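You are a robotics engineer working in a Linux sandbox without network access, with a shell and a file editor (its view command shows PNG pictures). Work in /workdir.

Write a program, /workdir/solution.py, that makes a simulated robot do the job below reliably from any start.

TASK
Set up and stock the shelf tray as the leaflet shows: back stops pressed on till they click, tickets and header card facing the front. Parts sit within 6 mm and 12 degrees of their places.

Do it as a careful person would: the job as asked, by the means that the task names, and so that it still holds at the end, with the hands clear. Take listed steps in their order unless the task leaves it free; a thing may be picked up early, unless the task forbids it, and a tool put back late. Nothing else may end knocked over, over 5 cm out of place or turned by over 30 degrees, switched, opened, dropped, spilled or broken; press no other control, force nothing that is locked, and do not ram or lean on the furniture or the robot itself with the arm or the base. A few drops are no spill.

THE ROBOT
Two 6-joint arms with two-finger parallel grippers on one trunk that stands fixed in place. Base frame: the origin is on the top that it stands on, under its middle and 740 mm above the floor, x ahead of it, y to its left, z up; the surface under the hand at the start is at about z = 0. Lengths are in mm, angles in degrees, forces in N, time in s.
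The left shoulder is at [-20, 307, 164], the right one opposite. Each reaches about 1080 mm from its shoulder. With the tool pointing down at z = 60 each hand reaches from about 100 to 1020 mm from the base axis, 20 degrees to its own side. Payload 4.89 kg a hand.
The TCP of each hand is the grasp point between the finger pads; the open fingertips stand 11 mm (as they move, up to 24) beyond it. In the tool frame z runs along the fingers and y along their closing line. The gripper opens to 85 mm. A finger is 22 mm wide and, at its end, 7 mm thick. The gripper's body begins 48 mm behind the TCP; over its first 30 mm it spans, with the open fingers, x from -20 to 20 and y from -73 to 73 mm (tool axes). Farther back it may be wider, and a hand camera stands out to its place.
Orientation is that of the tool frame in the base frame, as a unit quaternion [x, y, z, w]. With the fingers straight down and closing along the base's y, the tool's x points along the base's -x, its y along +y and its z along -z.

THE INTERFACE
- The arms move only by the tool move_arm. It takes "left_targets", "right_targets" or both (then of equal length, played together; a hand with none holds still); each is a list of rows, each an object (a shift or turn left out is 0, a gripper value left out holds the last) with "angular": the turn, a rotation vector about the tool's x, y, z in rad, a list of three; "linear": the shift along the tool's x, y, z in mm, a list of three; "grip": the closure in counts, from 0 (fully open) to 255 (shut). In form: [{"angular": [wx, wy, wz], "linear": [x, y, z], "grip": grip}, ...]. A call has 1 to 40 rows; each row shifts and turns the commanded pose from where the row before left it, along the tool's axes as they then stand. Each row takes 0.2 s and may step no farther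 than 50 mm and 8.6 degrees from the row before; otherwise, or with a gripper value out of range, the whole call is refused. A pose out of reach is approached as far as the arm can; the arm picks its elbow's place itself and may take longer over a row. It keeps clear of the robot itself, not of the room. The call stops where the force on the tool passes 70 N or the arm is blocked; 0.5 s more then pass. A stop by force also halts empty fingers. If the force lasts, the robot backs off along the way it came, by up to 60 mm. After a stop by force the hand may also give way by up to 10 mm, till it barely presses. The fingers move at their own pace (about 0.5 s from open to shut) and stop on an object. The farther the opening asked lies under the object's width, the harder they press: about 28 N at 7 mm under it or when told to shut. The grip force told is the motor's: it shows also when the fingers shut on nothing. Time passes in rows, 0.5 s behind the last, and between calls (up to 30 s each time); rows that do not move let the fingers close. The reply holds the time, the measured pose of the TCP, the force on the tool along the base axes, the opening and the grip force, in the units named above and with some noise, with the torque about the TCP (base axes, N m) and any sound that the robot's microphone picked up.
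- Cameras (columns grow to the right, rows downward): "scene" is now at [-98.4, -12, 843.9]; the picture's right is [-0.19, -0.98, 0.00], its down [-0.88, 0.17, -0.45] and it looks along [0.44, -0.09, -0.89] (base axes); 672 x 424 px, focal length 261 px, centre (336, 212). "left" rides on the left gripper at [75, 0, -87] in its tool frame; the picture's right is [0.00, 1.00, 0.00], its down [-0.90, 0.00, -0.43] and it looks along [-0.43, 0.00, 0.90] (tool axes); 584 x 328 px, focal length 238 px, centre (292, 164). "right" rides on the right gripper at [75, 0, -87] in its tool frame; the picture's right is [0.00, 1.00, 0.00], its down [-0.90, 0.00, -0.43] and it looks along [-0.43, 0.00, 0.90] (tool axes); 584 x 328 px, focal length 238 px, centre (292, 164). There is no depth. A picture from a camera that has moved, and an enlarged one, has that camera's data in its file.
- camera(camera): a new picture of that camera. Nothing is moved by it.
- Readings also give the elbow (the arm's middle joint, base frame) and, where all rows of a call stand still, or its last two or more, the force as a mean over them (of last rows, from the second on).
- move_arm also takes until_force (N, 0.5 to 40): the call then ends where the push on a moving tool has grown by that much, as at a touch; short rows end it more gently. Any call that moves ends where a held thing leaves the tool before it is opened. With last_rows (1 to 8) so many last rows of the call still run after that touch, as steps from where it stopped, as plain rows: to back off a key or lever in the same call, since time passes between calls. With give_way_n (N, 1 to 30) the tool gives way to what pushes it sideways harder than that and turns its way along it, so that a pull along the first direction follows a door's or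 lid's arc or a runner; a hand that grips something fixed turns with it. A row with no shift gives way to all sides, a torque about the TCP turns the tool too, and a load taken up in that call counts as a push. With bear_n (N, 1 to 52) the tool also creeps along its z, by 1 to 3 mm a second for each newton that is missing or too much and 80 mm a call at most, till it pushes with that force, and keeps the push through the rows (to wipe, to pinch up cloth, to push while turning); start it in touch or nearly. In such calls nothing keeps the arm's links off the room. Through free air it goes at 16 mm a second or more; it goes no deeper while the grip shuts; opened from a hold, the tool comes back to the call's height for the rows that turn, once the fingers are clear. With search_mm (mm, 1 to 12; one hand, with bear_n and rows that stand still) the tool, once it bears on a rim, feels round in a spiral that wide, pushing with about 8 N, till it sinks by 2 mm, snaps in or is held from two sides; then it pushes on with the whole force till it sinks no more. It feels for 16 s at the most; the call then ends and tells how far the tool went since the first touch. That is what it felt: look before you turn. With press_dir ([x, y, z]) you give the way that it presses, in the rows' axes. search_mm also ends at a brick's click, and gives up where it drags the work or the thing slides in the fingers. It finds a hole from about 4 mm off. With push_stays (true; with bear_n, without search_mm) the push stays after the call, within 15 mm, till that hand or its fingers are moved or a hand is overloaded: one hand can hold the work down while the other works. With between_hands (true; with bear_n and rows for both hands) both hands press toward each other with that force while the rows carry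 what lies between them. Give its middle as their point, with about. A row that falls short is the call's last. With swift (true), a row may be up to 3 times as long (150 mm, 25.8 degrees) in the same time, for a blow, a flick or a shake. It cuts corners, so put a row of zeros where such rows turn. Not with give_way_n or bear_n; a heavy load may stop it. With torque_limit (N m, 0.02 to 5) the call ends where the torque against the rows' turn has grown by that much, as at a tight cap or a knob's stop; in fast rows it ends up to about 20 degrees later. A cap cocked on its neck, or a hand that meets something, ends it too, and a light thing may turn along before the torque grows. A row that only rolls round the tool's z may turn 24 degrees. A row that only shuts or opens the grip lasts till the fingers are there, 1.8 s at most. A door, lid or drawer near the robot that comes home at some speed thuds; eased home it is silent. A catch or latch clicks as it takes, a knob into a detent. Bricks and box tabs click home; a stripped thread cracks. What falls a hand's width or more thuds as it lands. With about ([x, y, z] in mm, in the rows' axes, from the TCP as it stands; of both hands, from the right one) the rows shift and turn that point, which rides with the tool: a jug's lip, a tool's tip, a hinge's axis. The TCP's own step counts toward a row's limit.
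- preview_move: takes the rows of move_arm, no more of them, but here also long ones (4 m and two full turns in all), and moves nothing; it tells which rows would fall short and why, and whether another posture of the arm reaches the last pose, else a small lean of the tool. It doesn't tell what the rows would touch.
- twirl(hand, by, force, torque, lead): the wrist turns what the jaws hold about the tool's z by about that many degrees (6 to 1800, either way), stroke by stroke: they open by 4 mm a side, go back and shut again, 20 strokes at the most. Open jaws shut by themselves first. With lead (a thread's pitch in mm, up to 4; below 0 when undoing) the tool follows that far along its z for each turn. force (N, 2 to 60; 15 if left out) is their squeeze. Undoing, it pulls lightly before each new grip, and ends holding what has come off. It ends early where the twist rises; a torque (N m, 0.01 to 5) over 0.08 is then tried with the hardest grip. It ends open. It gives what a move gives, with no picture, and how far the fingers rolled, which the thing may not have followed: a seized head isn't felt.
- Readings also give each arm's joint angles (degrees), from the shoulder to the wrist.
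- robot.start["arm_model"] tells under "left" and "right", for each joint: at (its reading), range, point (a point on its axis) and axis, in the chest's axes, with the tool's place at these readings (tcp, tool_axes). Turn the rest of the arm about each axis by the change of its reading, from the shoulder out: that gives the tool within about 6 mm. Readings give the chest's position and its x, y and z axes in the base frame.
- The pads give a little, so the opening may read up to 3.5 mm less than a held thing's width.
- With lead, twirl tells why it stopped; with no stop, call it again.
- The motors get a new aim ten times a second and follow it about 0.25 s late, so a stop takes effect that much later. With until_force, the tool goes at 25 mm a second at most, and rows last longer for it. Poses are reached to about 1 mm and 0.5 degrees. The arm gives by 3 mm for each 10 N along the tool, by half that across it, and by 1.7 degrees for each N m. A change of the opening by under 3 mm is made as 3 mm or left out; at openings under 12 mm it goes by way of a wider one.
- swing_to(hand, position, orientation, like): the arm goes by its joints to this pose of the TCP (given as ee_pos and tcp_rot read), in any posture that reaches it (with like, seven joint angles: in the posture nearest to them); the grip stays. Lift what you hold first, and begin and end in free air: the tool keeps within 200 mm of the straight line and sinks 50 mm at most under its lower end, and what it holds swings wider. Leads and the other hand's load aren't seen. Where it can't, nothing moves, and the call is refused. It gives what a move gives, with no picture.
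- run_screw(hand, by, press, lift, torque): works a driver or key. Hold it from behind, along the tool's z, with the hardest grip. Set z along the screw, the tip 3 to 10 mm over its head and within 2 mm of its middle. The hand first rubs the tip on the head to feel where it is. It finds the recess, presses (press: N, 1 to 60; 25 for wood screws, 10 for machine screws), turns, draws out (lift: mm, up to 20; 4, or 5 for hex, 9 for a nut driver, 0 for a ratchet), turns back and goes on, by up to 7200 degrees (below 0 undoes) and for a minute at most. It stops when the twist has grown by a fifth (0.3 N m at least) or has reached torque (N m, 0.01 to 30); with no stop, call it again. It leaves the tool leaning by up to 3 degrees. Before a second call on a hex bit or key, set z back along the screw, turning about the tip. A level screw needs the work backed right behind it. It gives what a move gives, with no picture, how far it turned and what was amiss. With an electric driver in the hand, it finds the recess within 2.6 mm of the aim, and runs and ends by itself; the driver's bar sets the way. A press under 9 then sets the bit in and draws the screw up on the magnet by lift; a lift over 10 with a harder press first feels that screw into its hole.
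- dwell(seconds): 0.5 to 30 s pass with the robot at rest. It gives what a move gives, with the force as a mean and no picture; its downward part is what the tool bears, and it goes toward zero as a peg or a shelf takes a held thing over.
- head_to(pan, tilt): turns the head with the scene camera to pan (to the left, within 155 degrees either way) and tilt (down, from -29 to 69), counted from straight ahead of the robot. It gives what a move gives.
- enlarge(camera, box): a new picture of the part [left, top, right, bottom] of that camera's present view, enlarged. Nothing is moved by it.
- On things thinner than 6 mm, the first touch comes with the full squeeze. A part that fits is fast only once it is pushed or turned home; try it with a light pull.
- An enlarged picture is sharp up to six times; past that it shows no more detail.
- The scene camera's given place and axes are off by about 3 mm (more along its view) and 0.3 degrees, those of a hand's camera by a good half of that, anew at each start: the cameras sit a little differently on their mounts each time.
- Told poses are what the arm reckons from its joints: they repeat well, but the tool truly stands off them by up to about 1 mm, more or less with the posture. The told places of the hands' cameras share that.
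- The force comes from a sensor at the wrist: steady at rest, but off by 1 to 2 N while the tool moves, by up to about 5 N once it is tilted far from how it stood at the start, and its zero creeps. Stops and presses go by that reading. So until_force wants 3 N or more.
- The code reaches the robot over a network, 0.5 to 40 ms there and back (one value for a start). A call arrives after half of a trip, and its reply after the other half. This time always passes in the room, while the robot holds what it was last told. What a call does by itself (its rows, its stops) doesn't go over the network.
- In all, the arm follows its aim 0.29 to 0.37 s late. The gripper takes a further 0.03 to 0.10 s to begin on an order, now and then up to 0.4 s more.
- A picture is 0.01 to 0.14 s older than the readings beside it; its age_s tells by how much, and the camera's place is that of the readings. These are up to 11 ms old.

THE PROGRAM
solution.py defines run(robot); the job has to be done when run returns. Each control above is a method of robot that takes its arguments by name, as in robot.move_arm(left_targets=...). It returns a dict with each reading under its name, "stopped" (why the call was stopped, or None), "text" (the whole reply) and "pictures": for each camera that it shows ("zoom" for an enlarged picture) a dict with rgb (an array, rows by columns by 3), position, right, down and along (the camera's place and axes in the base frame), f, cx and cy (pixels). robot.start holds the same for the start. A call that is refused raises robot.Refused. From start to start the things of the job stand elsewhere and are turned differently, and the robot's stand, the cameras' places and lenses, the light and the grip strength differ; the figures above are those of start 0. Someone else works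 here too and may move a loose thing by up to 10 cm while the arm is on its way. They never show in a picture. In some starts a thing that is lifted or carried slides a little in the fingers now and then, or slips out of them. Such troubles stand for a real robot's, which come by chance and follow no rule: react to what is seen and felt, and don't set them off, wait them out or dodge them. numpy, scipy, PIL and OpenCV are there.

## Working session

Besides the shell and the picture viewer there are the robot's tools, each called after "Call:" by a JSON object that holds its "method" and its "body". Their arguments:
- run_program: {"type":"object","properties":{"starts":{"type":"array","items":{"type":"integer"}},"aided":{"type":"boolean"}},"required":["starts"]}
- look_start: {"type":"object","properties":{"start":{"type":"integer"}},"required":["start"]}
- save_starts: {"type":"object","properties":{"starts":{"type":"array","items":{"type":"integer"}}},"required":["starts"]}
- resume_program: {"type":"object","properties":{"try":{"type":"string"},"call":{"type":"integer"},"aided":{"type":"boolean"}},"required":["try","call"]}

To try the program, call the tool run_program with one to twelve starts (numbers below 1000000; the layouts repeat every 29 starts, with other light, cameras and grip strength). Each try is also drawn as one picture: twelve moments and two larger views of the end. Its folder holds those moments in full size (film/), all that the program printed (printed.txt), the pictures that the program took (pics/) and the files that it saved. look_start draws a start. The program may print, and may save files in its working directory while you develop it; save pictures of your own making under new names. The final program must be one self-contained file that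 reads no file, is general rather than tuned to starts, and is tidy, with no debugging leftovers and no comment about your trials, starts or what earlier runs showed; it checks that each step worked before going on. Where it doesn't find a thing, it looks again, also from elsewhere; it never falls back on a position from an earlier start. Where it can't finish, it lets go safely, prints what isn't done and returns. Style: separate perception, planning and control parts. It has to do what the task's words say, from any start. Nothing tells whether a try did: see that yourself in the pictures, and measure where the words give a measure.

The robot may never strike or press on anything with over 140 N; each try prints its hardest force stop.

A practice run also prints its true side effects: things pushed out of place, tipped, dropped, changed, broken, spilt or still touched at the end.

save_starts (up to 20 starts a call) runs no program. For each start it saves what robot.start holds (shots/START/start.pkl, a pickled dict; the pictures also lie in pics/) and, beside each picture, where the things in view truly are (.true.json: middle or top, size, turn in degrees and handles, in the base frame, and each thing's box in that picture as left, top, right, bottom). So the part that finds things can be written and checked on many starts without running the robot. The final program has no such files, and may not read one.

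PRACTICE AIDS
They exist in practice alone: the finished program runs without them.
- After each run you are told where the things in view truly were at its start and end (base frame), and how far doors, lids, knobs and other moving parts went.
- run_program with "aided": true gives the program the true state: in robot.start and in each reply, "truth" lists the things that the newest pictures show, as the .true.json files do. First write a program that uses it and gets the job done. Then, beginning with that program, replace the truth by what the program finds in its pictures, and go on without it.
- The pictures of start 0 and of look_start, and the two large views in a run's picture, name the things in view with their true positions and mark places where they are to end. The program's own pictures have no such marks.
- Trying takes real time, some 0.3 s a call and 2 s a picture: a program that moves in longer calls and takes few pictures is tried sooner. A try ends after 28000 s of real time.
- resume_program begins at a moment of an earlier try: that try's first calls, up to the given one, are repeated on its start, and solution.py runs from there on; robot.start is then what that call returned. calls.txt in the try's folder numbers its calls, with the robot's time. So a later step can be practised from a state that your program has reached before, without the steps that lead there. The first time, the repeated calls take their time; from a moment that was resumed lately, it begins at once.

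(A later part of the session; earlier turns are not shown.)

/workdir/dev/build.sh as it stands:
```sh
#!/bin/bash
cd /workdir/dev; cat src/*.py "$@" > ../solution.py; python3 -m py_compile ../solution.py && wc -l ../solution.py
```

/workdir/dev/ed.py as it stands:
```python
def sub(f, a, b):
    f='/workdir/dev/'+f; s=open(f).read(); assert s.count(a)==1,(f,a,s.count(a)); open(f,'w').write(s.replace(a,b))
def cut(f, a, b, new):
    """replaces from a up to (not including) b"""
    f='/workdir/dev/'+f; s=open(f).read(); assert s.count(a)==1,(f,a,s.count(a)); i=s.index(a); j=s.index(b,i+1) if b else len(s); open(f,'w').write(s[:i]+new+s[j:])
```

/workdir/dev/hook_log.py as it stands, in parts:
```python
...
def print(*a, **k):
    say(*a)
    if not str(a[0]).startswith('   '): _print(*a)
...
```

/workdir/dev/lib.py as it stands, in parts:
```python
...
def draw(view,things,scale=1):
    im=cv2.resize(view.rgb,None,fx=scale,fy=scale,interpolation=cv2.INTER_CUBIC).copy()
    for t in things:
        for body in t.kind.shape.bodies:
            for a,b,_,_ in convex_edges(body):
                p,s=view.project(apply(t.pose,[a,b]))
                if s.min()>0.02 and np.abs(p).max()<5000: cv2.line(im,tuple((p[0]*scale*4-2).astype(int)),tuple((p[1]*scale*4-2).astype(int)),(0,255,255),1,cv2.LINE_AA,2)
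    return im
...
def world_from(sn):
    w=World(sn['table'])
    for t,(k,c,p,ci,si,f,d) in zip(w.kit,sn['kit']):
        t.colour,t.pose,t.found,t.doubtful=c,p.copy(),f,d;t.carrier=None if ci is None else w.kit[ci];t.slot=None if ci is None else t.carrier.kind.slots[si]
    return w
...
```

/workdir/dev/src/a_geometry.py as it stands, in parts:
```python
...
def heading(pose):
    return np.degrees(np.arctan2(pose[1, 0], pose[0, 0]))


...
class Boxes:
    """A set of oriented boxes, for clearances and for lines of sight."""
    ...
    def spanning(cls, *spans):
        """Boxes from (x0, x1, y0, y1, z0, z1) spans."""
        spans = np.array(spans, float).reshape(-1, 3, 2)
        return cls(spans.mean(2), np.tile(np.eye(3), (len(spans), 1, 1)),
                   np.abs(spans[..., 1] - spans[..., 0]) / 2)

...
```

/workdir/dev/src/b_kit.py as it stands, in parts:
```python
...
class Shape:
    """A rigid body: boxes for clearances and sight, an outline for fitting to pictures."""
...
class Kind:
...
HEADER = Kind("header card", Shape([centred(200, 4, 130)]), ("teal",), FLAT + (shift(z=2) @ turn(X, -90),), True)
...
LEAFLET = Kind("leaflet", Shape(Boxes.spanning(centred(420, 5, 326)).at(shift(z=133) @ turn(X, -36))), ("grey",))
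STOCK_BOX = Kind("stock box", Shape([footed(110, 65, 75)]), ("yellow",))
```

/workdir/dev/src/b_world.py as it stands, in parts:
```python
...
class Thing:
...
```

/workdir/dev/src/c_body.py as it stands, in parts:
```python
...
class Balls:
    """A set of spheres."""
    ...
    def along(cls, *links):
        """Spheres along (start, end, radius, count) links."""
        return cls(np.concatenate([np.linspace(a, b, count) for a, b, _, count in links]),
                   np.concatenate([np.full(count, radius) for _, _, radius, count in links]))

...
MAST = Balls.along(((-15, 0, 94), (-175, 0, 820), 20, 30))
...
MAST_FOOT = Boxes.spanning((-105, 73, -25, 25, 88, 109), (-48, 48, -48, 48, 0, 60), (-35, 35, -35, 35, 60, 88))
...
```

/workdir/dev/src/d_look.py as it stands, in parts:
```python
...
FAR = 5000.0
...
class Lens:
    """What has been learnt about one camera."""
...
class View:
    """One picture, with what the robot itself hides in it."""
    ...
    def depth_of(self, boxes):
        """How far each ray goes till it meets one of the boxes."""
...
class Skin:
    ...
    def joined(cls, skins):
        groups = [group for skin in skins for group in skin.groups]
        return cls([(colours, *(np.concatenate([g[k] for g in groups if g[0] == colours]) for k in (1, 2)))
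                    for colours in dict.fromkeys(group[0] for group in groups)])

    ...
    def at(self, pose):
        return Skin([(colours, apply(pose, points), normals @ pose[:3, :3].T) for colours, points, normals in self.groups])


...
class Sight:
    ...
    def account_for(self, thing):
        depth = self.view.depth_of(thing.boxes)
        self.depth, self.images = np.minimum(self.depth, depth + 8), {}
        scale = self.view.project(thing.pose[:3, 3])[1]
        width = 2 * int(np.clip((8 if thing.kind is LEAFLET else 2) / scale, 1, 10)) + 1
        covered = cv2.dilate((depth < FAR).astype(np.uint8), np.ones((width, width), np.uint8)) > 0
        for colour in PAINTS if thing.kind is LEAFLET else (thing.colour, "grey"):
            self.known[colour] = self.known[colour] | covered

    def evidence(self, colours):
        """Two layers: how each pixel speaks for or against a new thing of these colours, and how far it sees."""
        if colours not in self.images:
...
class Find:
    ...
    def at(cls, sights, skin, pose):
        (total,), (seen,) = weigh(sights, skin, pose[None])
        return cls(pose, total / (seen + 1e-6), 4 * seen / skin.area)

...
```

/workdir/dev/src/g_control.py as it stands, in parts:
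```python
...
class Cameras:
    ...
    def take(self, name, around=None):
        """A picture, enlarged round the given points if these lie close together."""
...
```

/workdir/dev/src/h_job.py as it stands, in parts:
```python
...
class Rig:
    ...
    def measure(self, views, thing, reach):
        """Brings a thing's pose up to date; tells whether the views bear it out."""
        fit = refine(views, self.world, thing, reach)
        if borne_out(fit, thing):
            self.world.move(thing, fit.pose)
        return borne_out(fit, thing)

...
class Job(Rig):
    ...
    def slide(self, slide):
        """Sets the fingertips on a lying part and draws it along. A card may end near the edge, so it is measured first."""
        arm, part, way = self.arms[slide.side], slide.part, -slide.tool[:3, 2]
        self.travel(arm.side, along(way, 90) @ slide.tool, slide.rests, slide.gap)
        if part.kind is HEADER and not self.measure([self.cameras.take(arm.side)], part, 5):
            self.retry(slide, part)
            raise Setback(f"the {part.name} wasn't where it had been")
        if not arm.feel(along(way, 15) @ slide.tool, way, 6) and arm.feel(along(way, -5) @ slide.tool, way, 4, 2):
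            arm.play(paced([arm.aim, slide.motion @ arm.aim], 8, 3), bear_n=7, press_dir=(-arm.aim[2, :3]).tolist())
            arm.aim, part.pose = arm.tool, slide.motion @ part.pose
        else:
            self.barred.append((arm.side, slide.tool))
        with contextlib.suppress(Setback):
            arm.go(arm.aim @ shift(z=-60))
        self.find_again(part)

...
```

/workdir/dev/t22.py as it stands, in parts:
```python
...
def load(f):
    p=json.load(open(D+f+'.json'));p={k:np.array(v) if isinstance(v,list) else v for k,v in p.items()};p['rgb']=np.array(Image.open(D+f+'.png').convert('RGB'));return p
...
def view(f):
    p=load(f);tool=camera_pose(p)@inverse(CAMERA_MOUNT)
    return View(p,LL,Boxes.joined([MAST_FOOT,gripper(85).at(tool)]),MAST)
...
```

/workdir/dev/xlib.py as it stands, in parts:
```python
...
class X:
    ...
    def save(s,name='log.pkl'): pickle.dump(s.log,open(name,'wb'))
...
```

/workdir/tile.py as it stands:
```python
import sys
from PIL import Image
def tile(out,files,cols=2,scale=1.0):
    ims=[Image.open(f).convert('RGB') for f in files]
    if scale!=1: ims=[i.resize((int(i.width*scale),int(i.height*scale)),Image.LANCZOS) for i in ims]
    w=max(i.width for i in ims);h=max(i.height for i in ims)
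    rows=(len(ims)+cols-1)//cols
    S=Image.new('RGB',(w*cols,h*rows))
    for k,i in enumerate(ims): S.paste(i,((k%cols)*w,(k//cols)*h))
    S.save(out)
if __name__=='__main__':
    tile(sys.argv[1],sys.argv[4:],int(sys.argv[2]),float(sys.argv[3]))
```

```bash
cd /workdir/dev; cat > t26.py <<'E'
from lib import *
R=pickle.load(open('../runs/036_start156/log.pkl','rb'))
e=[e for e in R['log'] if 'pic' in e and e.get('world') and 'survey' not in e['tag']][0]
w=world_from(e['world']);lf=[t for t in w.kit if t.kind is LEAFLET][0]
print(lf.position,heading(lf.pose),w.table)
d='../runs/055_start301/pics/'
names=sorted((os.path.basename(f)[:-4] for f in glob.glob(d+'*.png')),key=lambda n:int(n.split('_')[0]))
print(names[:100])
def V(n):
    p=json.load(open(d+n+'.json'));p['rgb']=np.array(Image.open(d+n+'.png').convert('RGB'))
    return View(p,Lens(),Boxes.joined([MAST_FOOT]),Balls.joined([MAST]))
ims=[]
for i,n in enumerate(sys.argv[1:]):
    Image.fromarray(draw(V(n),[lf])).save(f'/tmp/l{i}.png')
os.system('python3 ../tile.py /tmp/t.png 3 0.9 '+' '.join(f'/tmp/l{i}.png' for i in range(len(sys.argv)-1)))
E
python3 t26.py 000_scene 297_right 300_right 314_right 318_zoom 328_right
```

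```text
[661.95010427 150.22661998   0.        ] -95.5750488593119 [[ -65.  810.]
 [-660.  755.]]
['000_scene', '000_left', '000_right', '004_left', '006_left', '009_left', '013_right', '015_right', '018_right', '019_scene', '020_zoom', '021_zoom', '022_zoom', '023_zoom', '024_zoom', '025_zoom', '029_left', '032_left', '035_left', '039_right', '042_right', '045_right', '049_left', '052_left', '054_left', '057_left', '061_right', '064_right', '066_right', '069_right', '073_left', '074_zoom', '080_left', '091_right', '092_zoom', '098_right', '109_left', '110_zoom', '124_left', '125_zoom', '131_left', '140_zoom', '143_left', '144_zoom', '149_left', '156_zoom', '158_left', '159_zoom', '165_left', '172_zoom', '174_left', '175_zoom', '180_left', '187_zoom', '189_left', '190_zoom', '197_left', '199_left', '201_left', '202_zoom', '204_zoom', '206_zoom', '209_zoom', '212_right', '214_right', '218_right', '220_right', '228_right', '230_right', '232_right', '233_zoom', '236_zoom', '238_zoom', '240_zoom', '244_left', '245_zoom', '248_right', '250_right', '253_right', '254_zoom', '256_zoom', '259_zoom', '261_zoom', '263_right', '264_zoom', '266_right', '268_right', '271_right', '272_zoom', '274_zoom', '276_zoom', '278_zoom', '280_right', '281_zoom', '283_right', '286_right', '288_right', '289_zoom', '291_zoom', '293_zoom']
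```

View /tmp/t.png

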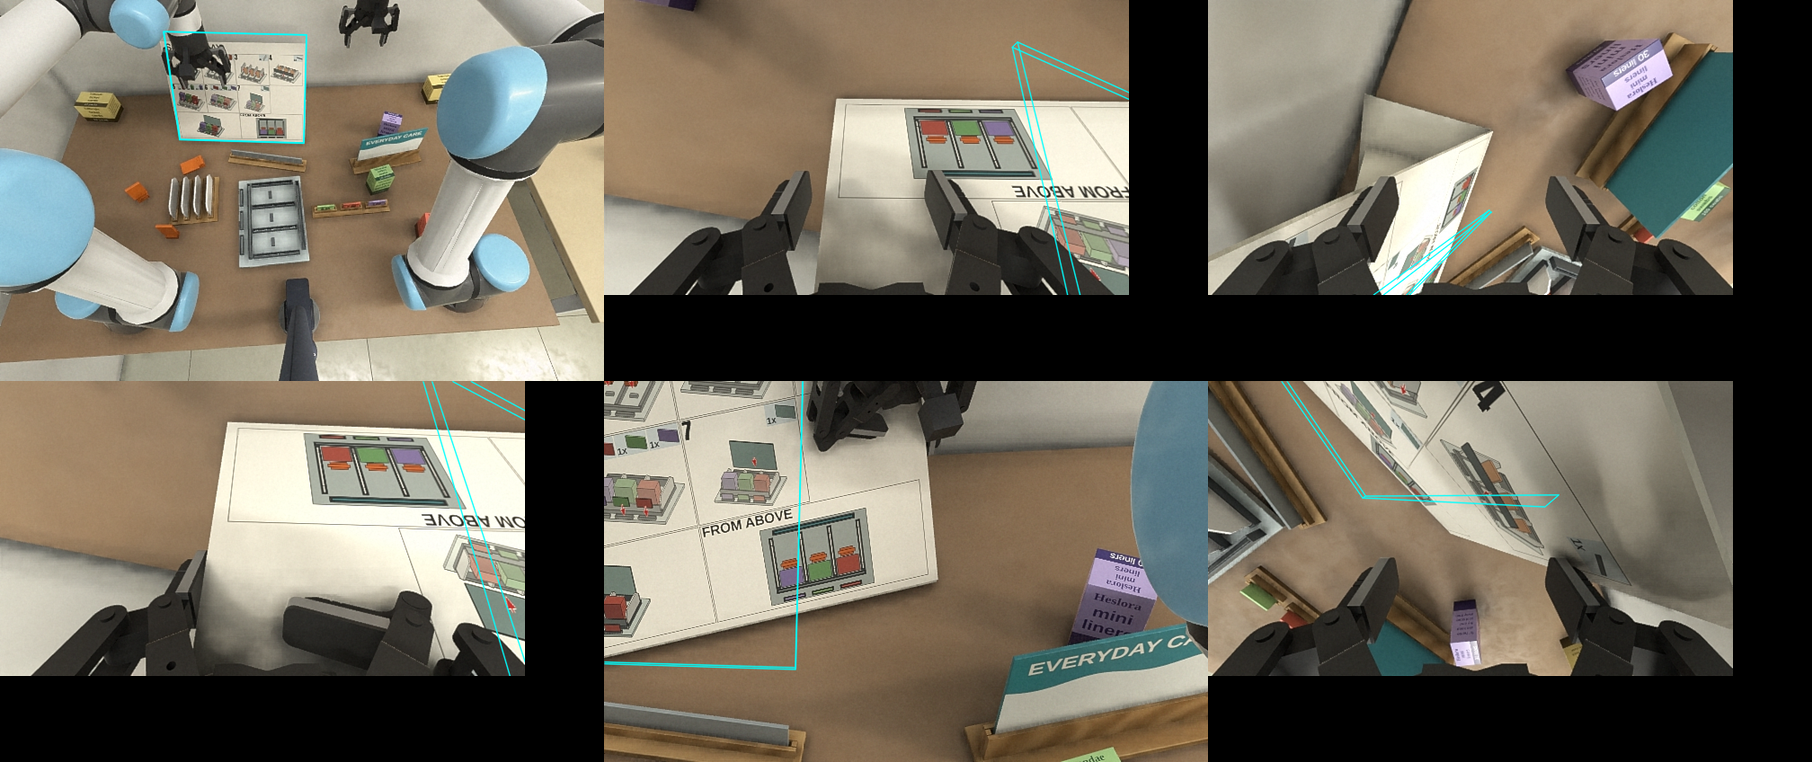

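```bash
cd /workdir/dev; python3 t26.py 019_scene 091_right 098_right 197_left 199_left 201_left 202_zoom 212_right 214_right 218_right 220_right 228_right >/dev/null; python3 ../tile.py /tmp/t.png 4 0.7 /tmp/l{0..11}.png
```

```text
(no output)
```

View /tmp/t.png

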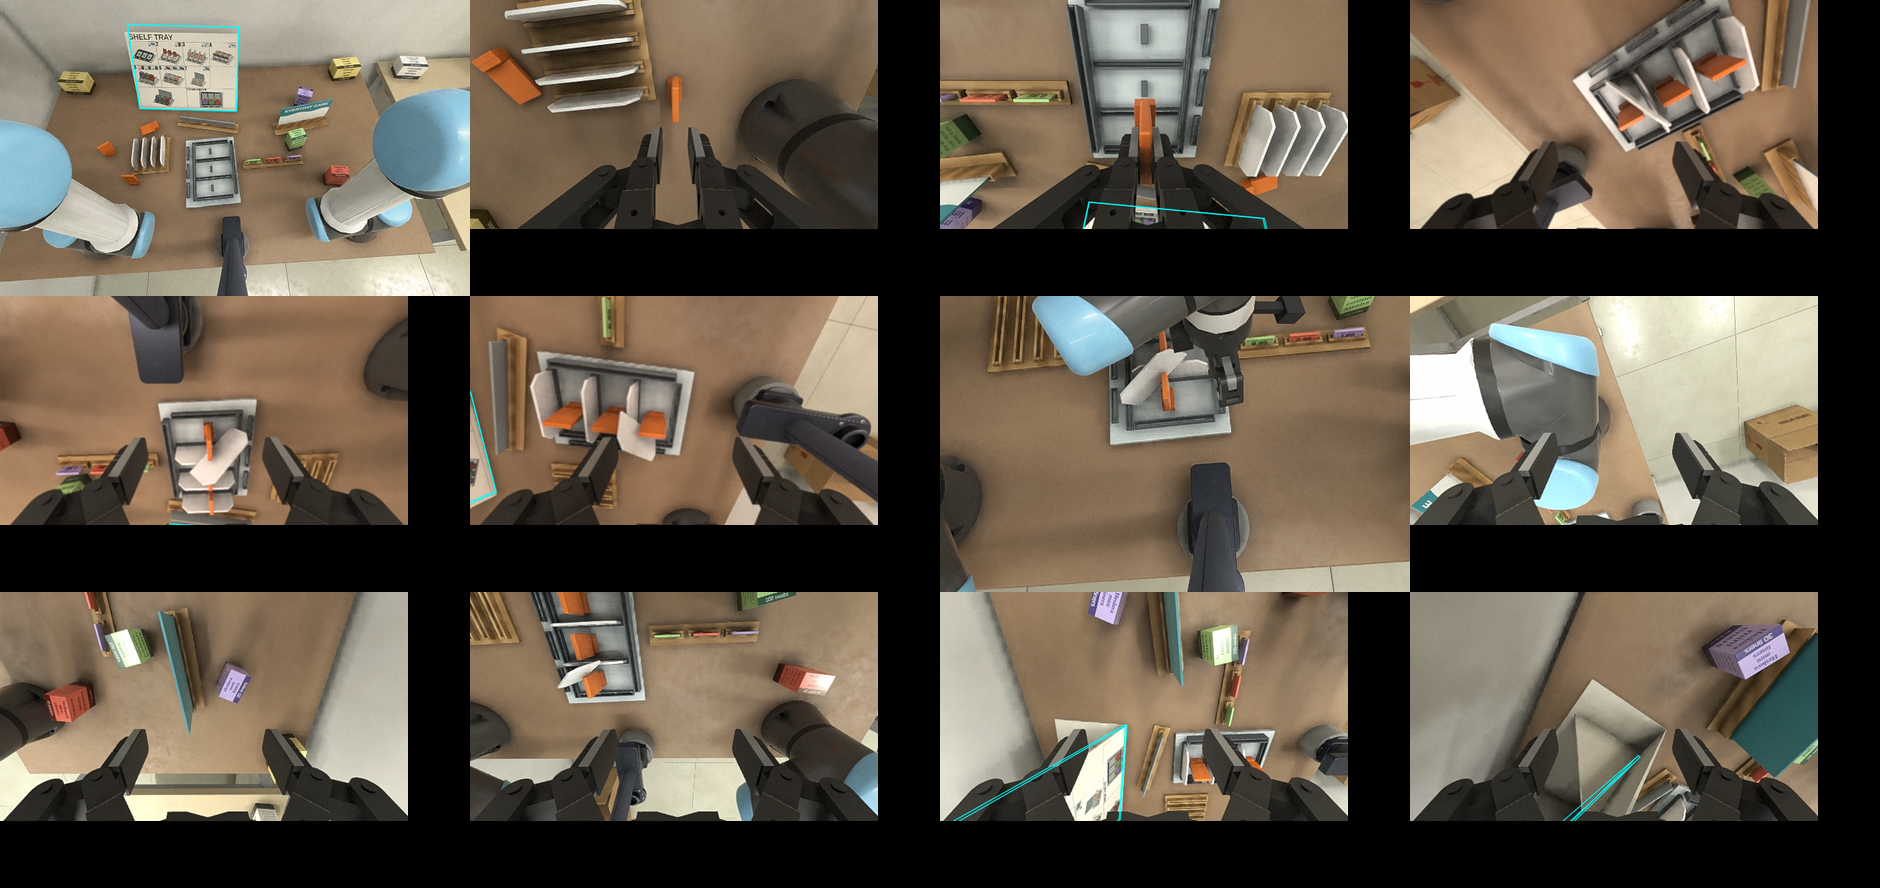

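View /workdir/runs/055_start301/film.png

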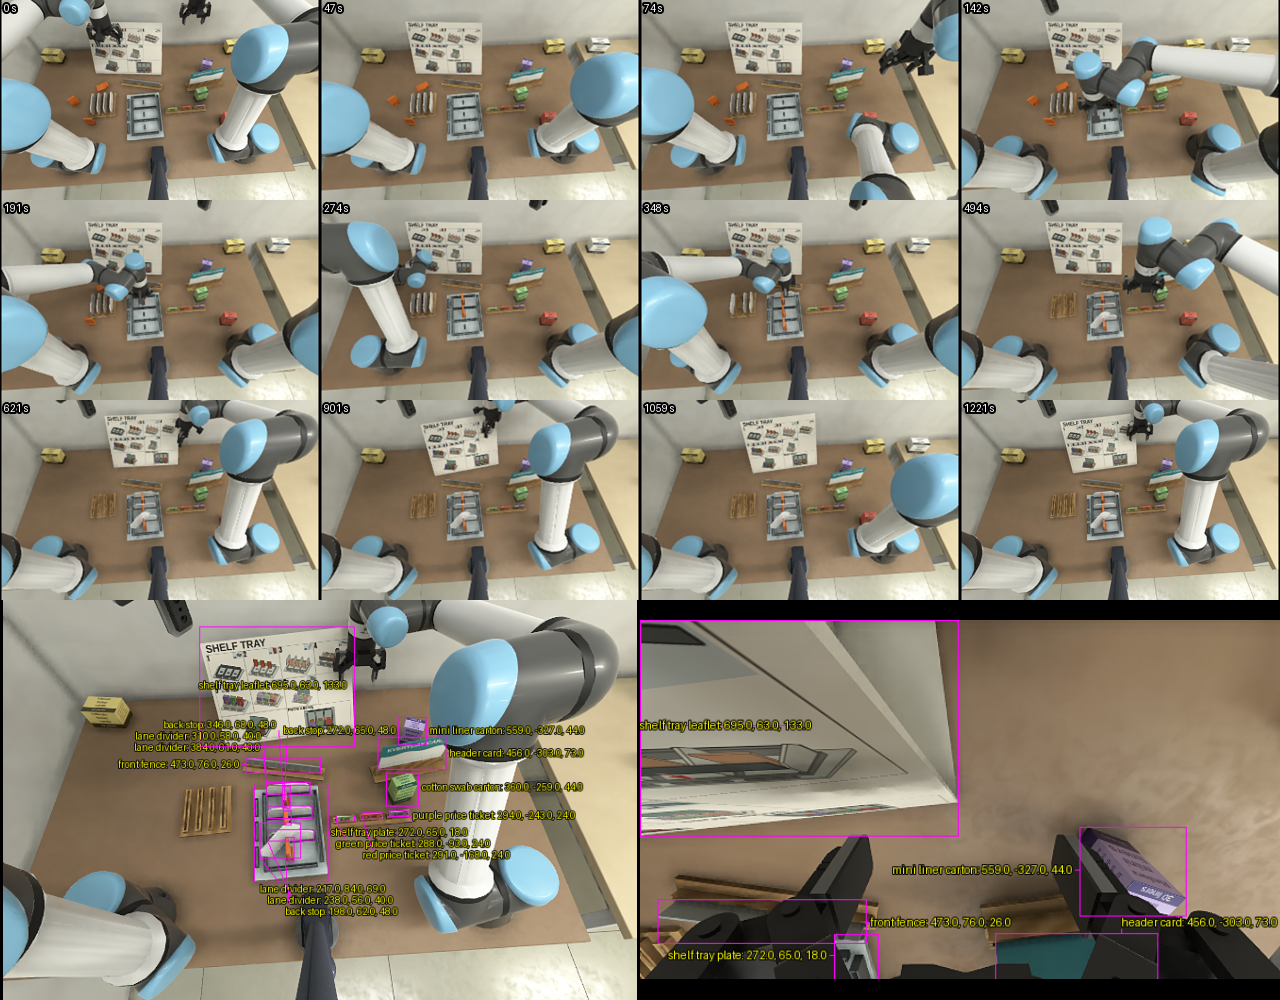

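```bash
cd /workdir/dev; python3 - <<'E'
from ed import *
sub('src/b_kit.py','''STOCK_BOX = Kind(''','''LEAFLET_STAND = Boxes.spanning((-215, 215, -96, 110, 0, 4), (-180, 180, 0, 110, 0, 130))
STOCK_BOX = Kind(''')
sub('src/d_look.py','''            self.known[colour] = self.known[colour] | covered
''','''            self.known[colour] = self.known[colour] | covered
        if thing.kind is LEAFLET:
            self.known["grey"] = self.known["grey"] | (self.view.depth_of(LEAFLET_STAND.at(thing.pose)) < FAR)
''')
sub('src/h_job.py','''        """Sets the fingertips on a lying part and draws it along. A card may end near the edge, so it is measured first."""''',
'''        """Measures a lying part, sets the fingertips on it and draws it along."""''')
sub('src/h_job.py','''        if part.kind is HEADER and not self.measure([self.cameras.take(arm.side)], part, 5):''',
'''        if not self.measure([self.cameras.take(arm.side)], part, 5):''')
E
cat > t27.py <<'E'
exec(open('t26.py').read().split("ims=[]")[0].replace("print(names[:100])",""))
st=Thing(Kind("x",Shape(LEAFLET_STAND),("grey",)),"grey",lf.pose)
for i,n in enumerate(sys.argv[1:]):
    Image.fromarray(draw(V(n),[lf,st])).save(f'/tmp/l{i}.png')
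os.system('python3 ../tile.py /tmp/t.png 3 0.9 '+' '.join(f'/tmp/l{i}.png' for i in range(len(sys.argv)-1)))
E
python3 t27.py 220_right 004_left 006_left 009_left 032_left 042_right; sed -n 365,398p src/f_plan.py
```

```text
[661.95010427 150.22661998   0.        ] -95.5750488593119 [[ -65.  810.]
 [-660.  755.]]
        return None

    def rests_for(self, side, tools, hand, obstacles):
        """The other arm's rests that leave room for a hand that goes through these poses; none if it can't."""
        postures = []
        for tool in tools:
            posture = self.reaching(side, tool)
            if (slack(posture, hand, obstacles, GRASP_MARGIN) < 0
                    or postures and abs(posture.joints - postures[-1].joints).max() > 90):
                return []
            postures.append(posture)
        return self.rests_beside(postures, hand)

    def scoop(self, part, pose):
        """The right hand's poses for taking a flat header card whose top stands out over the table's edge, or None."""
        top, inward = apply(pose, part.kind.height / 2 * Z), -pose[:3, 2]
        if part.kind is not HEADER or inward[1] < 0.9 or abs(self.world.brink - top[1] - OVERHANG) > 10:
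            return None
        edge = shift(*top[:2]) @ turn(Z, np.degrees(np.arctan2(-inward[0], inward[1])))
        ways = ([edge @ shift(0, y, z) @ turn(X, lean) @ DOWN @ shift(0, OPEN / 2, -fingertip(OPEN)) @ flip
                 for lean, y, z in SCOOP] for flip in FLIPS[:2])
        return next((tools for tools in ways if self.rests_for("right", tools, OPEN_HAND, self.world.obstacles(part))), None)

    def pull(self, part, start, end):
        """How a hand can draw a lying part from one pose to another, or None."""
        obstacles, gap = self.obstacles(part), 64 if part.kind is HEADER else 0
        motions = [between(start, end, share) @ inverse(start) for share in np.linspace(0, 1, 9)]
        for tool, side in itertools.product(presses(part.kind, start, gap), SIDES):
            tools = [tool @ shift(z=-out) for out in (90, 60, 30)] + [motion @ tool for motion in motions]
            rests = self.rests_for(side, tools + [tools[-1] @ shift(z=-60)], gripper(gap), obstacles)
            if rests:
                return Slide(part, side, gap, tool, motions[-1], rests)
        return None
```

View /tmp/t.png

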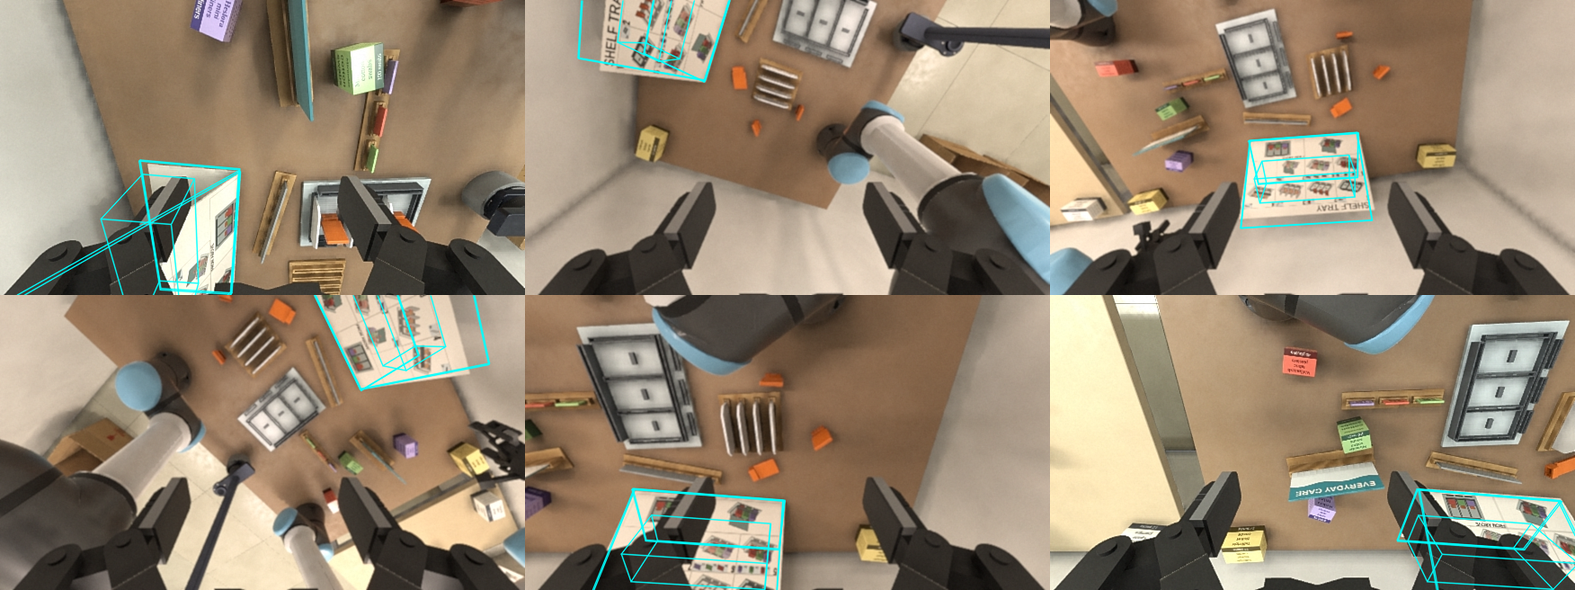

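```bash
cd /workdir/dev; ./build.sh hook_log.py
```

```text
2752 ../solution.py
```

Call:
{"method": "run_program", "body": {"starts": [301]}}

```text
start 301: the program ran to its end; ended at 1052 s after 404 calls; force stops 0; side effects: none; picture: runs/056_start301/film.png
truly, at the start (base frame, mm): shelf tray plate middle [272.0, 65.0, 18.0], turned -178.0 degrees; lane divider middle [350.0, 244.0, 36.0], turned 2.0 degrees; lane divider middle [348.0, 278.0, 36.0], turned 2.0 degrees; lane divider middle [347.0, 312.0, 36.0], turned 2.0 degrees; lane divider middle [345.0, 346.0, 36.0], turned 2.0 degrees; front fence middle [475.0, 76.0, 26.0], turned -102.0 degrees; header card middle [456.0, -303.0, 73.0], turned -80.0 degrees; mini liner carton middle [559.0, -327.0, 44.0], turned 68.0 degrees; purple price ticket middle [294.0, -243.0, 24.0], turned -88.0 degrees; cotton swab carton middle [360.0, -259.0, 44.0], turned -76.0 degrees; green price ticket middle [288.0, -93.0, 24.0], turned -88.0 degrees; fabric plaster carton middle [205.0, -374.0, 44.0], turned -97.0 degrees; red price ticket middle [291.0, -168.0, 24.0], turned -88.0 degrees; back stop middle [240.0, 348.0, 36.0], turned -93.0 degrees; back stop middle [368.0, 456.0, 36.0], turned -53.0 degrees; back stop middle [473.0, 316.0, 8.0], turned -159.0 degrees
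truly, at the end (base frame, mm): shelf tray plate middle [272.0, 65.0, 18.0], turned -178.0 degrees; lane divider middle [162.0, 53.0, 40.0], turned -87.0 degrees; lane divider middle [236.0, 55.0, 40.0], turned -88.0 degrees; lane divider middle [384.0, 62.0, 40.0], turned -87.0 degrees; lane divider middle [309.0, 58.0, 40.0], turned -88.0 degrees; front fence middle [270.0, 128.0, 30.0], turned -178.0 degrees; header card middle [275.0, -18.0, 77.0], turned -177.0 degrees; mini liner carton middle [344.0, 101.0, 56.0], turned 3.0 degrees; purple price ticket middle [342.0, 154.0, 28.0], turned -178.0 degrees; cotton swab carton middle [271.0, 98.0, 56.0], turned 2.0 degrees; green price ticket middle [268.0, 151.0, 28.0], turned -178.0 degrees; fabric plaster carton middle [197.0, 95.0, 56.0], turned -178.0 degrees; red price ticket middle [195.0, 148.0, 28.0], turned -178.0 degrees; back stop middle [272.0, 65.0, 48.0], turned -178.0 degrees; back stop middle [346.0, 68.0, 48.0], turned 2.0 degrees; back stop middle [198.0, 62.0, 48.0], turned 3.0 degrees
Setback: the back stop slipped out of the fingers.
The tray is set up and stocked.
```

```bash
cd /workdir/dev; ./build.sh; awk 'length>131{print FILENAME":"FNR": "length}' ../solution.py; python3 -m pyflakes ../solution.py 2>/dev/null | head; grep -n -i "print(\|pickle\|open(\|truth\|trial\|todo" ../solution.py; rm -rf snap/v057; cp -r src snap/v057; cp ../solution.py snap/solution_v057.py; python3 -c "print([(n,n%29) for n in (331,334,337,340,343,346,349,352,355,358,361,364)])"
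```

```text
2677 ../solution.py
1327:def orient_by_print(views, world, part):
1934:        def in_the_open(posture):
1939:            return all(in_the_open(postures[i]) for i in self.random.permutation(len(postures)))
1947:                if in_the_open(way[-1]):
1984:            if not in_the_open(via):
2336:    def read_print(self, part):
2343:                votes = orient_by_print(views, self.world, part)
2625:                self.read_print(part)
2648:                print(f"Setback: {setback}.")
2673:        print("Not in place: " + ", ".join(undone) if undone else "The tray is set up and stocked.")
[(331, 12), (334, 15), (337, 18), (340, 21), (343, 24), (346, 27), (349, 1), (352, 4), (355, 7), (358, 10), (361, 13), (364, 16)]
```

Call:
{"method": "run_program", "body": {"starts": [331,334,337,340,343]}}

```text
start 331: the program ran to its end; ended at 1373 s after 471 calls; force stops 0; side effects: none; picture: runs/057_start331/film.png
truly, at the start (base frame, mm): shelf tray plate middle [250.0, -204.0, 18.0], turned 118.0 degrees; lane divider middle [278.0, 18.0, 36.0], turned 6.0 degrees; lane divider middle [275.0, 52.0, 36.0], turned 6.0 degrees; lane divider middle [271.0, 85.0, 36.0], turned 6.0 degrees; lane divider middle [267.0, 119.0, 36.0], turned 6.0 degrees; front fence middle [457.0, -279.0, 26.0], turned -94.0 degrees; header card middle [571.0, -476.0, 73.0], turned -109.0 degrees; mini liner carton middle [421.0, -560.0, 44.0], turned -180.0 degrees; purple price ticket middle [278.0, -587.0, 24.0], turned -91.0 degrees; cotton swab carton middle [405.0, -653.0, 44.0], turned -131.0 degrees; green price ticket middle [281.0, -437.0, 24.0], turned -91.0 degrees; fabric plaster carton middle [117.0, -601.0, 44.0], turned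 125.0 degrees; red price ticket middle [279.0, -512.0, 24.0], turned -91.0 degrees; back stop middle [147.0, 71.0, 36.0], turned -130.0 degrees; back stop middle [259.0, 211.0, 36.0], turned -121.0 degrees; back stop middle [440.0, 125.0, 36.0], turned -45.0 degrees
truly, at the end (base frame, mm): shelf tray plate middle [250.0, -204.0, 18.0], turned 118.0 degrees; lane divider middle [297.0, -305.0, 40.0], turned 28.0 degrees; lane divider middle [260.0, -240.0, 40.0], turned 28.0 degrees; lane divider middle [225.0, -176.0, 40.0], turned 28.0 degrees; lane divider middle [190.0, -110.0, 40.0], turned 28.0 degrees; front fence middle [305.0, -174.0, 30.0], turned -62.0 degrees; header card middle [177.0, -244.0, 77.0], turned 118.0 degrees; mini liner carton middle [314.0, -253.0, 56.0], turned 119.0 degrees; purple price ticket middle [362.0, -228.0, 28.0], turned 118.0 degrees; cotton swab carton middle [281.0, -188.0, 56.0], turned -62.0 degrees; green price ticket middle [326.0, -164.0, 28.0], turned 118.0 degrees; fabric plaster carton middle [245.0, -123.0, 56.0], turned 118.0 degrees; red price ticket middle [291.0, -97.0, 28.0], turned 119.0 degrees; back stop middle [215.0, -139.0, 48.0], turned -62.0 degrees; back stop middle [250.0, -204.0, 48.0], turned -62.0 degrees; back stop middle [285.0, -269.0, 48.0], turned -62.0 degrees
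Setback: the header card wasn't where it had been.
The tray is set up and stocked.

start 334: the program ran to its end; ended at 1124 s after 407 calls; force stops 0; side effects: none; picture: runs/057_start334/film.png
truly, at the start (base frame, mm): shelf tray plate middle [275.0, -67.0, 18.0], turned 8.0 degrees; lane divider middle [226.0, 112.0, 36.0], turned 7.0 degrees; lane divider middle [222.0, 146.0, 36.0], turned 7.0 degrees; lane divider middle [217.0, 180.0, 36.0], turned 7.0 degrees; lane divider middle [213.0, 213.0, 36.0], turned 7.0 degrees; front fence middle [474.0, -28.0, 26.0], turned -84.0 degrees; header card middle [469.0, -381.0, 73.0], turned -81.0 degrees; mini liner carton middle [60.0, -216.0, 44.0], turned 163.0 degrees; cotton swab carton middle [618.0, -342.0, 44.0], turned -171.0 degrees; green price ticket middle [257.0, -286.0, 24.0], turned -92.0 degrees; fabric plaster carton middle [375.0, -342.0, 44.0], turned -91.0 degrees; red price ticket middle [254.0, -361.0, 24.0], turned -92.0 degrees; back stop middle [347.0, 187.0, 36.0], turned -113.0 degrees; back stop middle [215.0, 293.0, 36.0], turned -76.0 degrees; back stop middle [341.0, 320.0, 8.0], turned 63.0 degrees; shelf tray leaflet middle [674.0, -33.0, 133.0], turned -94.0 degrees
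truly, at the end (base frame, mm): shelf tray plate middle [275.0, -67.0, 18.0], turned 8.0 degrees; lane divider middle [384.0, -44.0, 40.0], turned -82.0 degrees; lane divider middle [310.0, -53.0, 40.0], turned -82.0 degrees; lane divider middle [237.0, -65.0, 40.0], turned -82.0 degrees; lane divider middle [164.0, -75.0, 40.0], turned -82.0 degrees; front fence middle [284.0, -129.0, 30.0], turned -172.0 degrees; header card middle [263.0, 15.0, 77.0], turned 8.0 degrees; mini liner carton middle [205.0, -109.0, 56.0], turned -172.0 degrees; purple price ticket middle [213.0, -162.0, 28.0], turned 8.0 degrees; cotton swab carton middle [279.0, -99.0, 56.0], turned -172.0 degrees; green price ticket middle [287.0, -152.0, 28.0], turned 8.0 degrees; fabric plaster carton middle [354.0, -89.0, 56.0], turned -172.0 degrees; red price ticket middle [360.0, -141.0, 28.0], turned 8.0 degrees; back stop middle [202.0, -78.0, 48.0], turned -172.0 degrees; back stop middle [275.0, -67.0, 48.0], turned -172.0 degrees; back stop middle [348.0, -57.0, 48.0], turned -172.0 degrees
The tray is set up and stocked.

start 337: the program ran to its end; ended at 988 s after 357 calls; force stops 0; side effects: none; picture: runs/057_start337/film.png
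truly, at the start (base frame, mm): shelf tray plate middle [328.0, 0.0, 18.0], turned -90.0 degrees; lane divider middle [340.0, 181.0, 36.0], turned -1.0 degrees; lane divider middle [340.0, 215.0, 36.0], turned -1.0 degrees; lane divider middle [341.0, 249.0, 36.0], turned -1.0 degrees; lane divider middle [342.0, 283.0, 36.0], turned -1.0 degrees; front fence middle [463.0, -17.0, 26.0], turned -91.0 degrees; header card middle [477.0, -297.0, 73.0], turned -108.0 degrees; mini liner carton middle [355.0, -262.0, 44.0], turned 163.0 degrees; cotton swab carton middle [394.0, -491.0, 44.0], turned -103.0 degrees; green price ticket middle [269.0, -259.0, 24.0], turned -105.0 degrees; fabric plaster carton middle [171.0, -138.0, 44.0], turned 145.0 degrees; red price ticket middle [249.0, -331.0, 24.0], turned -105.0 degrees; back stop middle [145.0, 280.0, 8.0], turned -46.0 degrees; back stop middle [306.0, 422.0, 36.0], turned -116.0 degrees; back stop middle [387.0, 343.0, 36.0], turned -110.0 degrees; shelf tray leaflet middle [637.0, 66.0, 133.0], turned -84.0 degrees
truly, at the end (base frame, mm): shelf tray plate middle [328.0, 0.0, 18.0], turned -90.0 degrees; lane divider middle [336.0, -111.0, 40.0], turned 0.0 degrees; lane divider middle [336.0, -37.0, 40.0], turned 0.0 degrees; lane divider middle [336.0, 37.0, 40.0], turned 0.0 degrees; lane divider middle [336.0, 111.0, 40.0], turned 0.0 degrees; front fence middle [266.0, 0.0, 30.0], turned -90.0 degrees; header card middle [411.0, 0.0, 77.0], turned -90.0 degrees; mini liner carton middle [295.0, 75.0, 56.0], turned 90.0 degrees; purple price ticket middle [242.0, 74.0, 28.0], turned -90.0 degrees; cotton swab carton middle [295.0, 0.0, 56.0], turned -90.0 degrees; green price ticket middle [242.0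, 0.0, 28.0], turned -90.0 degrees; fabric plaster carton middle [294.0, -74.0, 56.0], turned 90.0 degrees; red price ticket middle [242.0, -73.0, 28.0], turned -90.0 degrees; back stop middle [328.0, -74.0, 48.0], turned 90.0 degrees; back stop middle [328.0, 0.0, 48.0], turned -90.0 degrees; back stop middle [328.0, 74.0, 48.0], turned -90.0 degrees
The tray is set up and stocked.

start 340: the program ran to its end; ended at 1070 s after 405 calls; force stops 0; side effects: none; picture: runs/057_start340/film.png
truly, at the start (base frame, mm): shelf tray plate middle [328.0, 200.0, 18.0], turned -90.0 degrees; lane divider middle [402.0, 406.0, 36.0], turned 4.0 degrees; lane divider middle [400.0, 440.0, 36.0], turned 4.0 degrees; lane divider middle [397.0, 474.0, 36.0], turned 4.0 degrees; lane divider middle [395.0, 508.0, 36.0], turned 4.0 degrees; front fence middle [481.0, 225.0, 26.0], turned -96.0 degrees; header card middle [448.0, -173.0, 73.0], turned -80.0 degrees; mini liner carton middle [167.0, 112.0, 44.0], turned 157.0 degrees; purple price ticket middle [326.0, -183.0, 24.0], turned -74.0 degrees; cotton swab carton middle [229.0, -303.0, 44.0], turned 16.0 degrees; green price ticket middle [285.0, -39.0, 24.0], turned -74.0 degrees; fabric plaster carton middle [622.0, 19.0, 44.0], turned -16.0 degrees; red price ticket middle [306.0, -111.0, 24.0], turned -74.0 degrees; back stop middle [290.0, 528.0, 36.0], turned -97.0 degrees; back stop middle [413.0, 585.0, 36.0], turned -93.0 degrees; card holder middle [448.0, -173.0, 20.0], turned -80.0 degrees
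truly, at the end (base frame, mm): shelf tray plate middle [328.0, 200.0, 18.0], turned -90.0 degrees; lane divider middle [336.0, 311.0, 40.0], turned 0.0 degrees; lane divider middle [336.0, 237.0, 40.0], turned 0.0 degrees; lane divider middle [336.0, 163.0, 40.0], turned 0.0 degrees; lane divider middle [336.0, 89.0, 40.0], turned 0.0 degrees; front fence middle [266.0, 201.0, 30.0], turned -90.0 degrees; header card middle [412.0, 200.0, 77.0], turned -90.0 degrees; mini liner carton middle [297.0, 275.0, 56.0], turned 90.0 degrees; purple price ticket middle [242.0, 273.0, 28.0], turned -90.0 degrees; cotton swab carton middle [296.0, 201.0, 56.0], turned -90.0 degrees; green price ticket middle [242.0, 199.0, 28.0], turned -90.0 degrees; fabric plaster carton middle [295.0, 125.0, 56.0], turned -90.0 degrees; red price ticket middle [242.0, 126.0, 28.0], turned -90.0 degrees; back stop middle [328.0, 126.0, 48.0], turned -90.0 degrees; back stop middle [328.0, 200.0, 48.0], turned -90.0 degrees; back stop middle [328.0, 274.0, 48.0], turned -90.0 degrees
The tray is set up and stocked.

start 343: the program ran to its end; ended at 989 s after 359 calls; force stops 0; side effects: none; picture: runs/057_start343/film.png
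truly, at the start (base frame, mm): shelf tray plate middle [274.0, 64.0, 18.0], turned -178.0 degrees; lane divider middle [344.0, 228.0, 36.0], turned 11.0 degrees; lane divider middle [337.0, 261.0, 36.0], turned 11.0 degrees; lane divider middle [330.0, 294.0, 36.0], turned 11.0 degrees; lane divider middle [324.0, 328.0, 36.0], turned 11.0 degrees; front fence middle [478.0, 93.0, 26.0], turned -96.0 degrees; header card middle [380.0, -284.0, 73.0], turned -92.0 degrees; mini liner carton middle [412.0, -102.0, 44.0], turned -61.0 degrees; purple price ticket middle [235.0, -300.0, 24.0], turned -88.0 degrees; cotton swab carton middle [480.0, -392.0, 44.0], turned -7.0 degrees; green price ticket middle [231.0, -151.0, 24.0], turned -88.0 degrees; fabric plaster carton middle [516.0, -234.0, 44.0], turned 79.0 degrees; red price ticket middle [233.0, -226.0, 24.0], turned -88.0 degrees; back stop middle [212.0, 452.0, 8.0], turned 98.0 degrees; back stop middle [305.0, 471.0, 36.0], turned -129.0 degrees; back stop middle [490.0, 304.0, 36.0], turned -110.0 degrees
truly, at the end (base frame, mm): shelf tray plate middle [274.0, 64.0, 18.0], turned -178.0 degrees; lane divider middle [385.0, 62.0, 40.0], turned 93.0 degrees; lane divider middle [163.0, 52.0, 40.0], turned -88.0 degrees; lane divider middle [237.0, 55.0, 40.0], turned -88.0 degrees; lane divider middle [311.0, 58.0, 40.0], turned -88.0 degrees; front fence middle [272.0, 127.0, 30.0], turned -178.0 degrees; header card middle [277.0, -20.0, 77.0], turned -178.0 degrees; mini liner carton middle [346.0, 101.0, 56.0], turned 3.0 degrees; purple price ticket middle [344.0, 154.0, 28.0], turned -177.0 degrees; cotton swab carton middle [272.0, 99.0, 56.0], turned 2.0 degrees; green price ticket middle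 [270.0, 150.0, 28.0], turned -178.0 degrees; fabric plaster carton middle [198.0, 95.0, 56.0], turned 2.0 degrees; red price ticket middle [196.0, 147.0, 28.0], turned -178.0 degrees; back stop middle [200.0, 61.0, 48.0], turned -177.0 degrees; back stop middle [348.0, 67.0, 48.0], turned -178.0 degrees; back stop middle [274.0, 64.0, 48.0], turned -178.0 degrees
The tray is set up and stocked.
```

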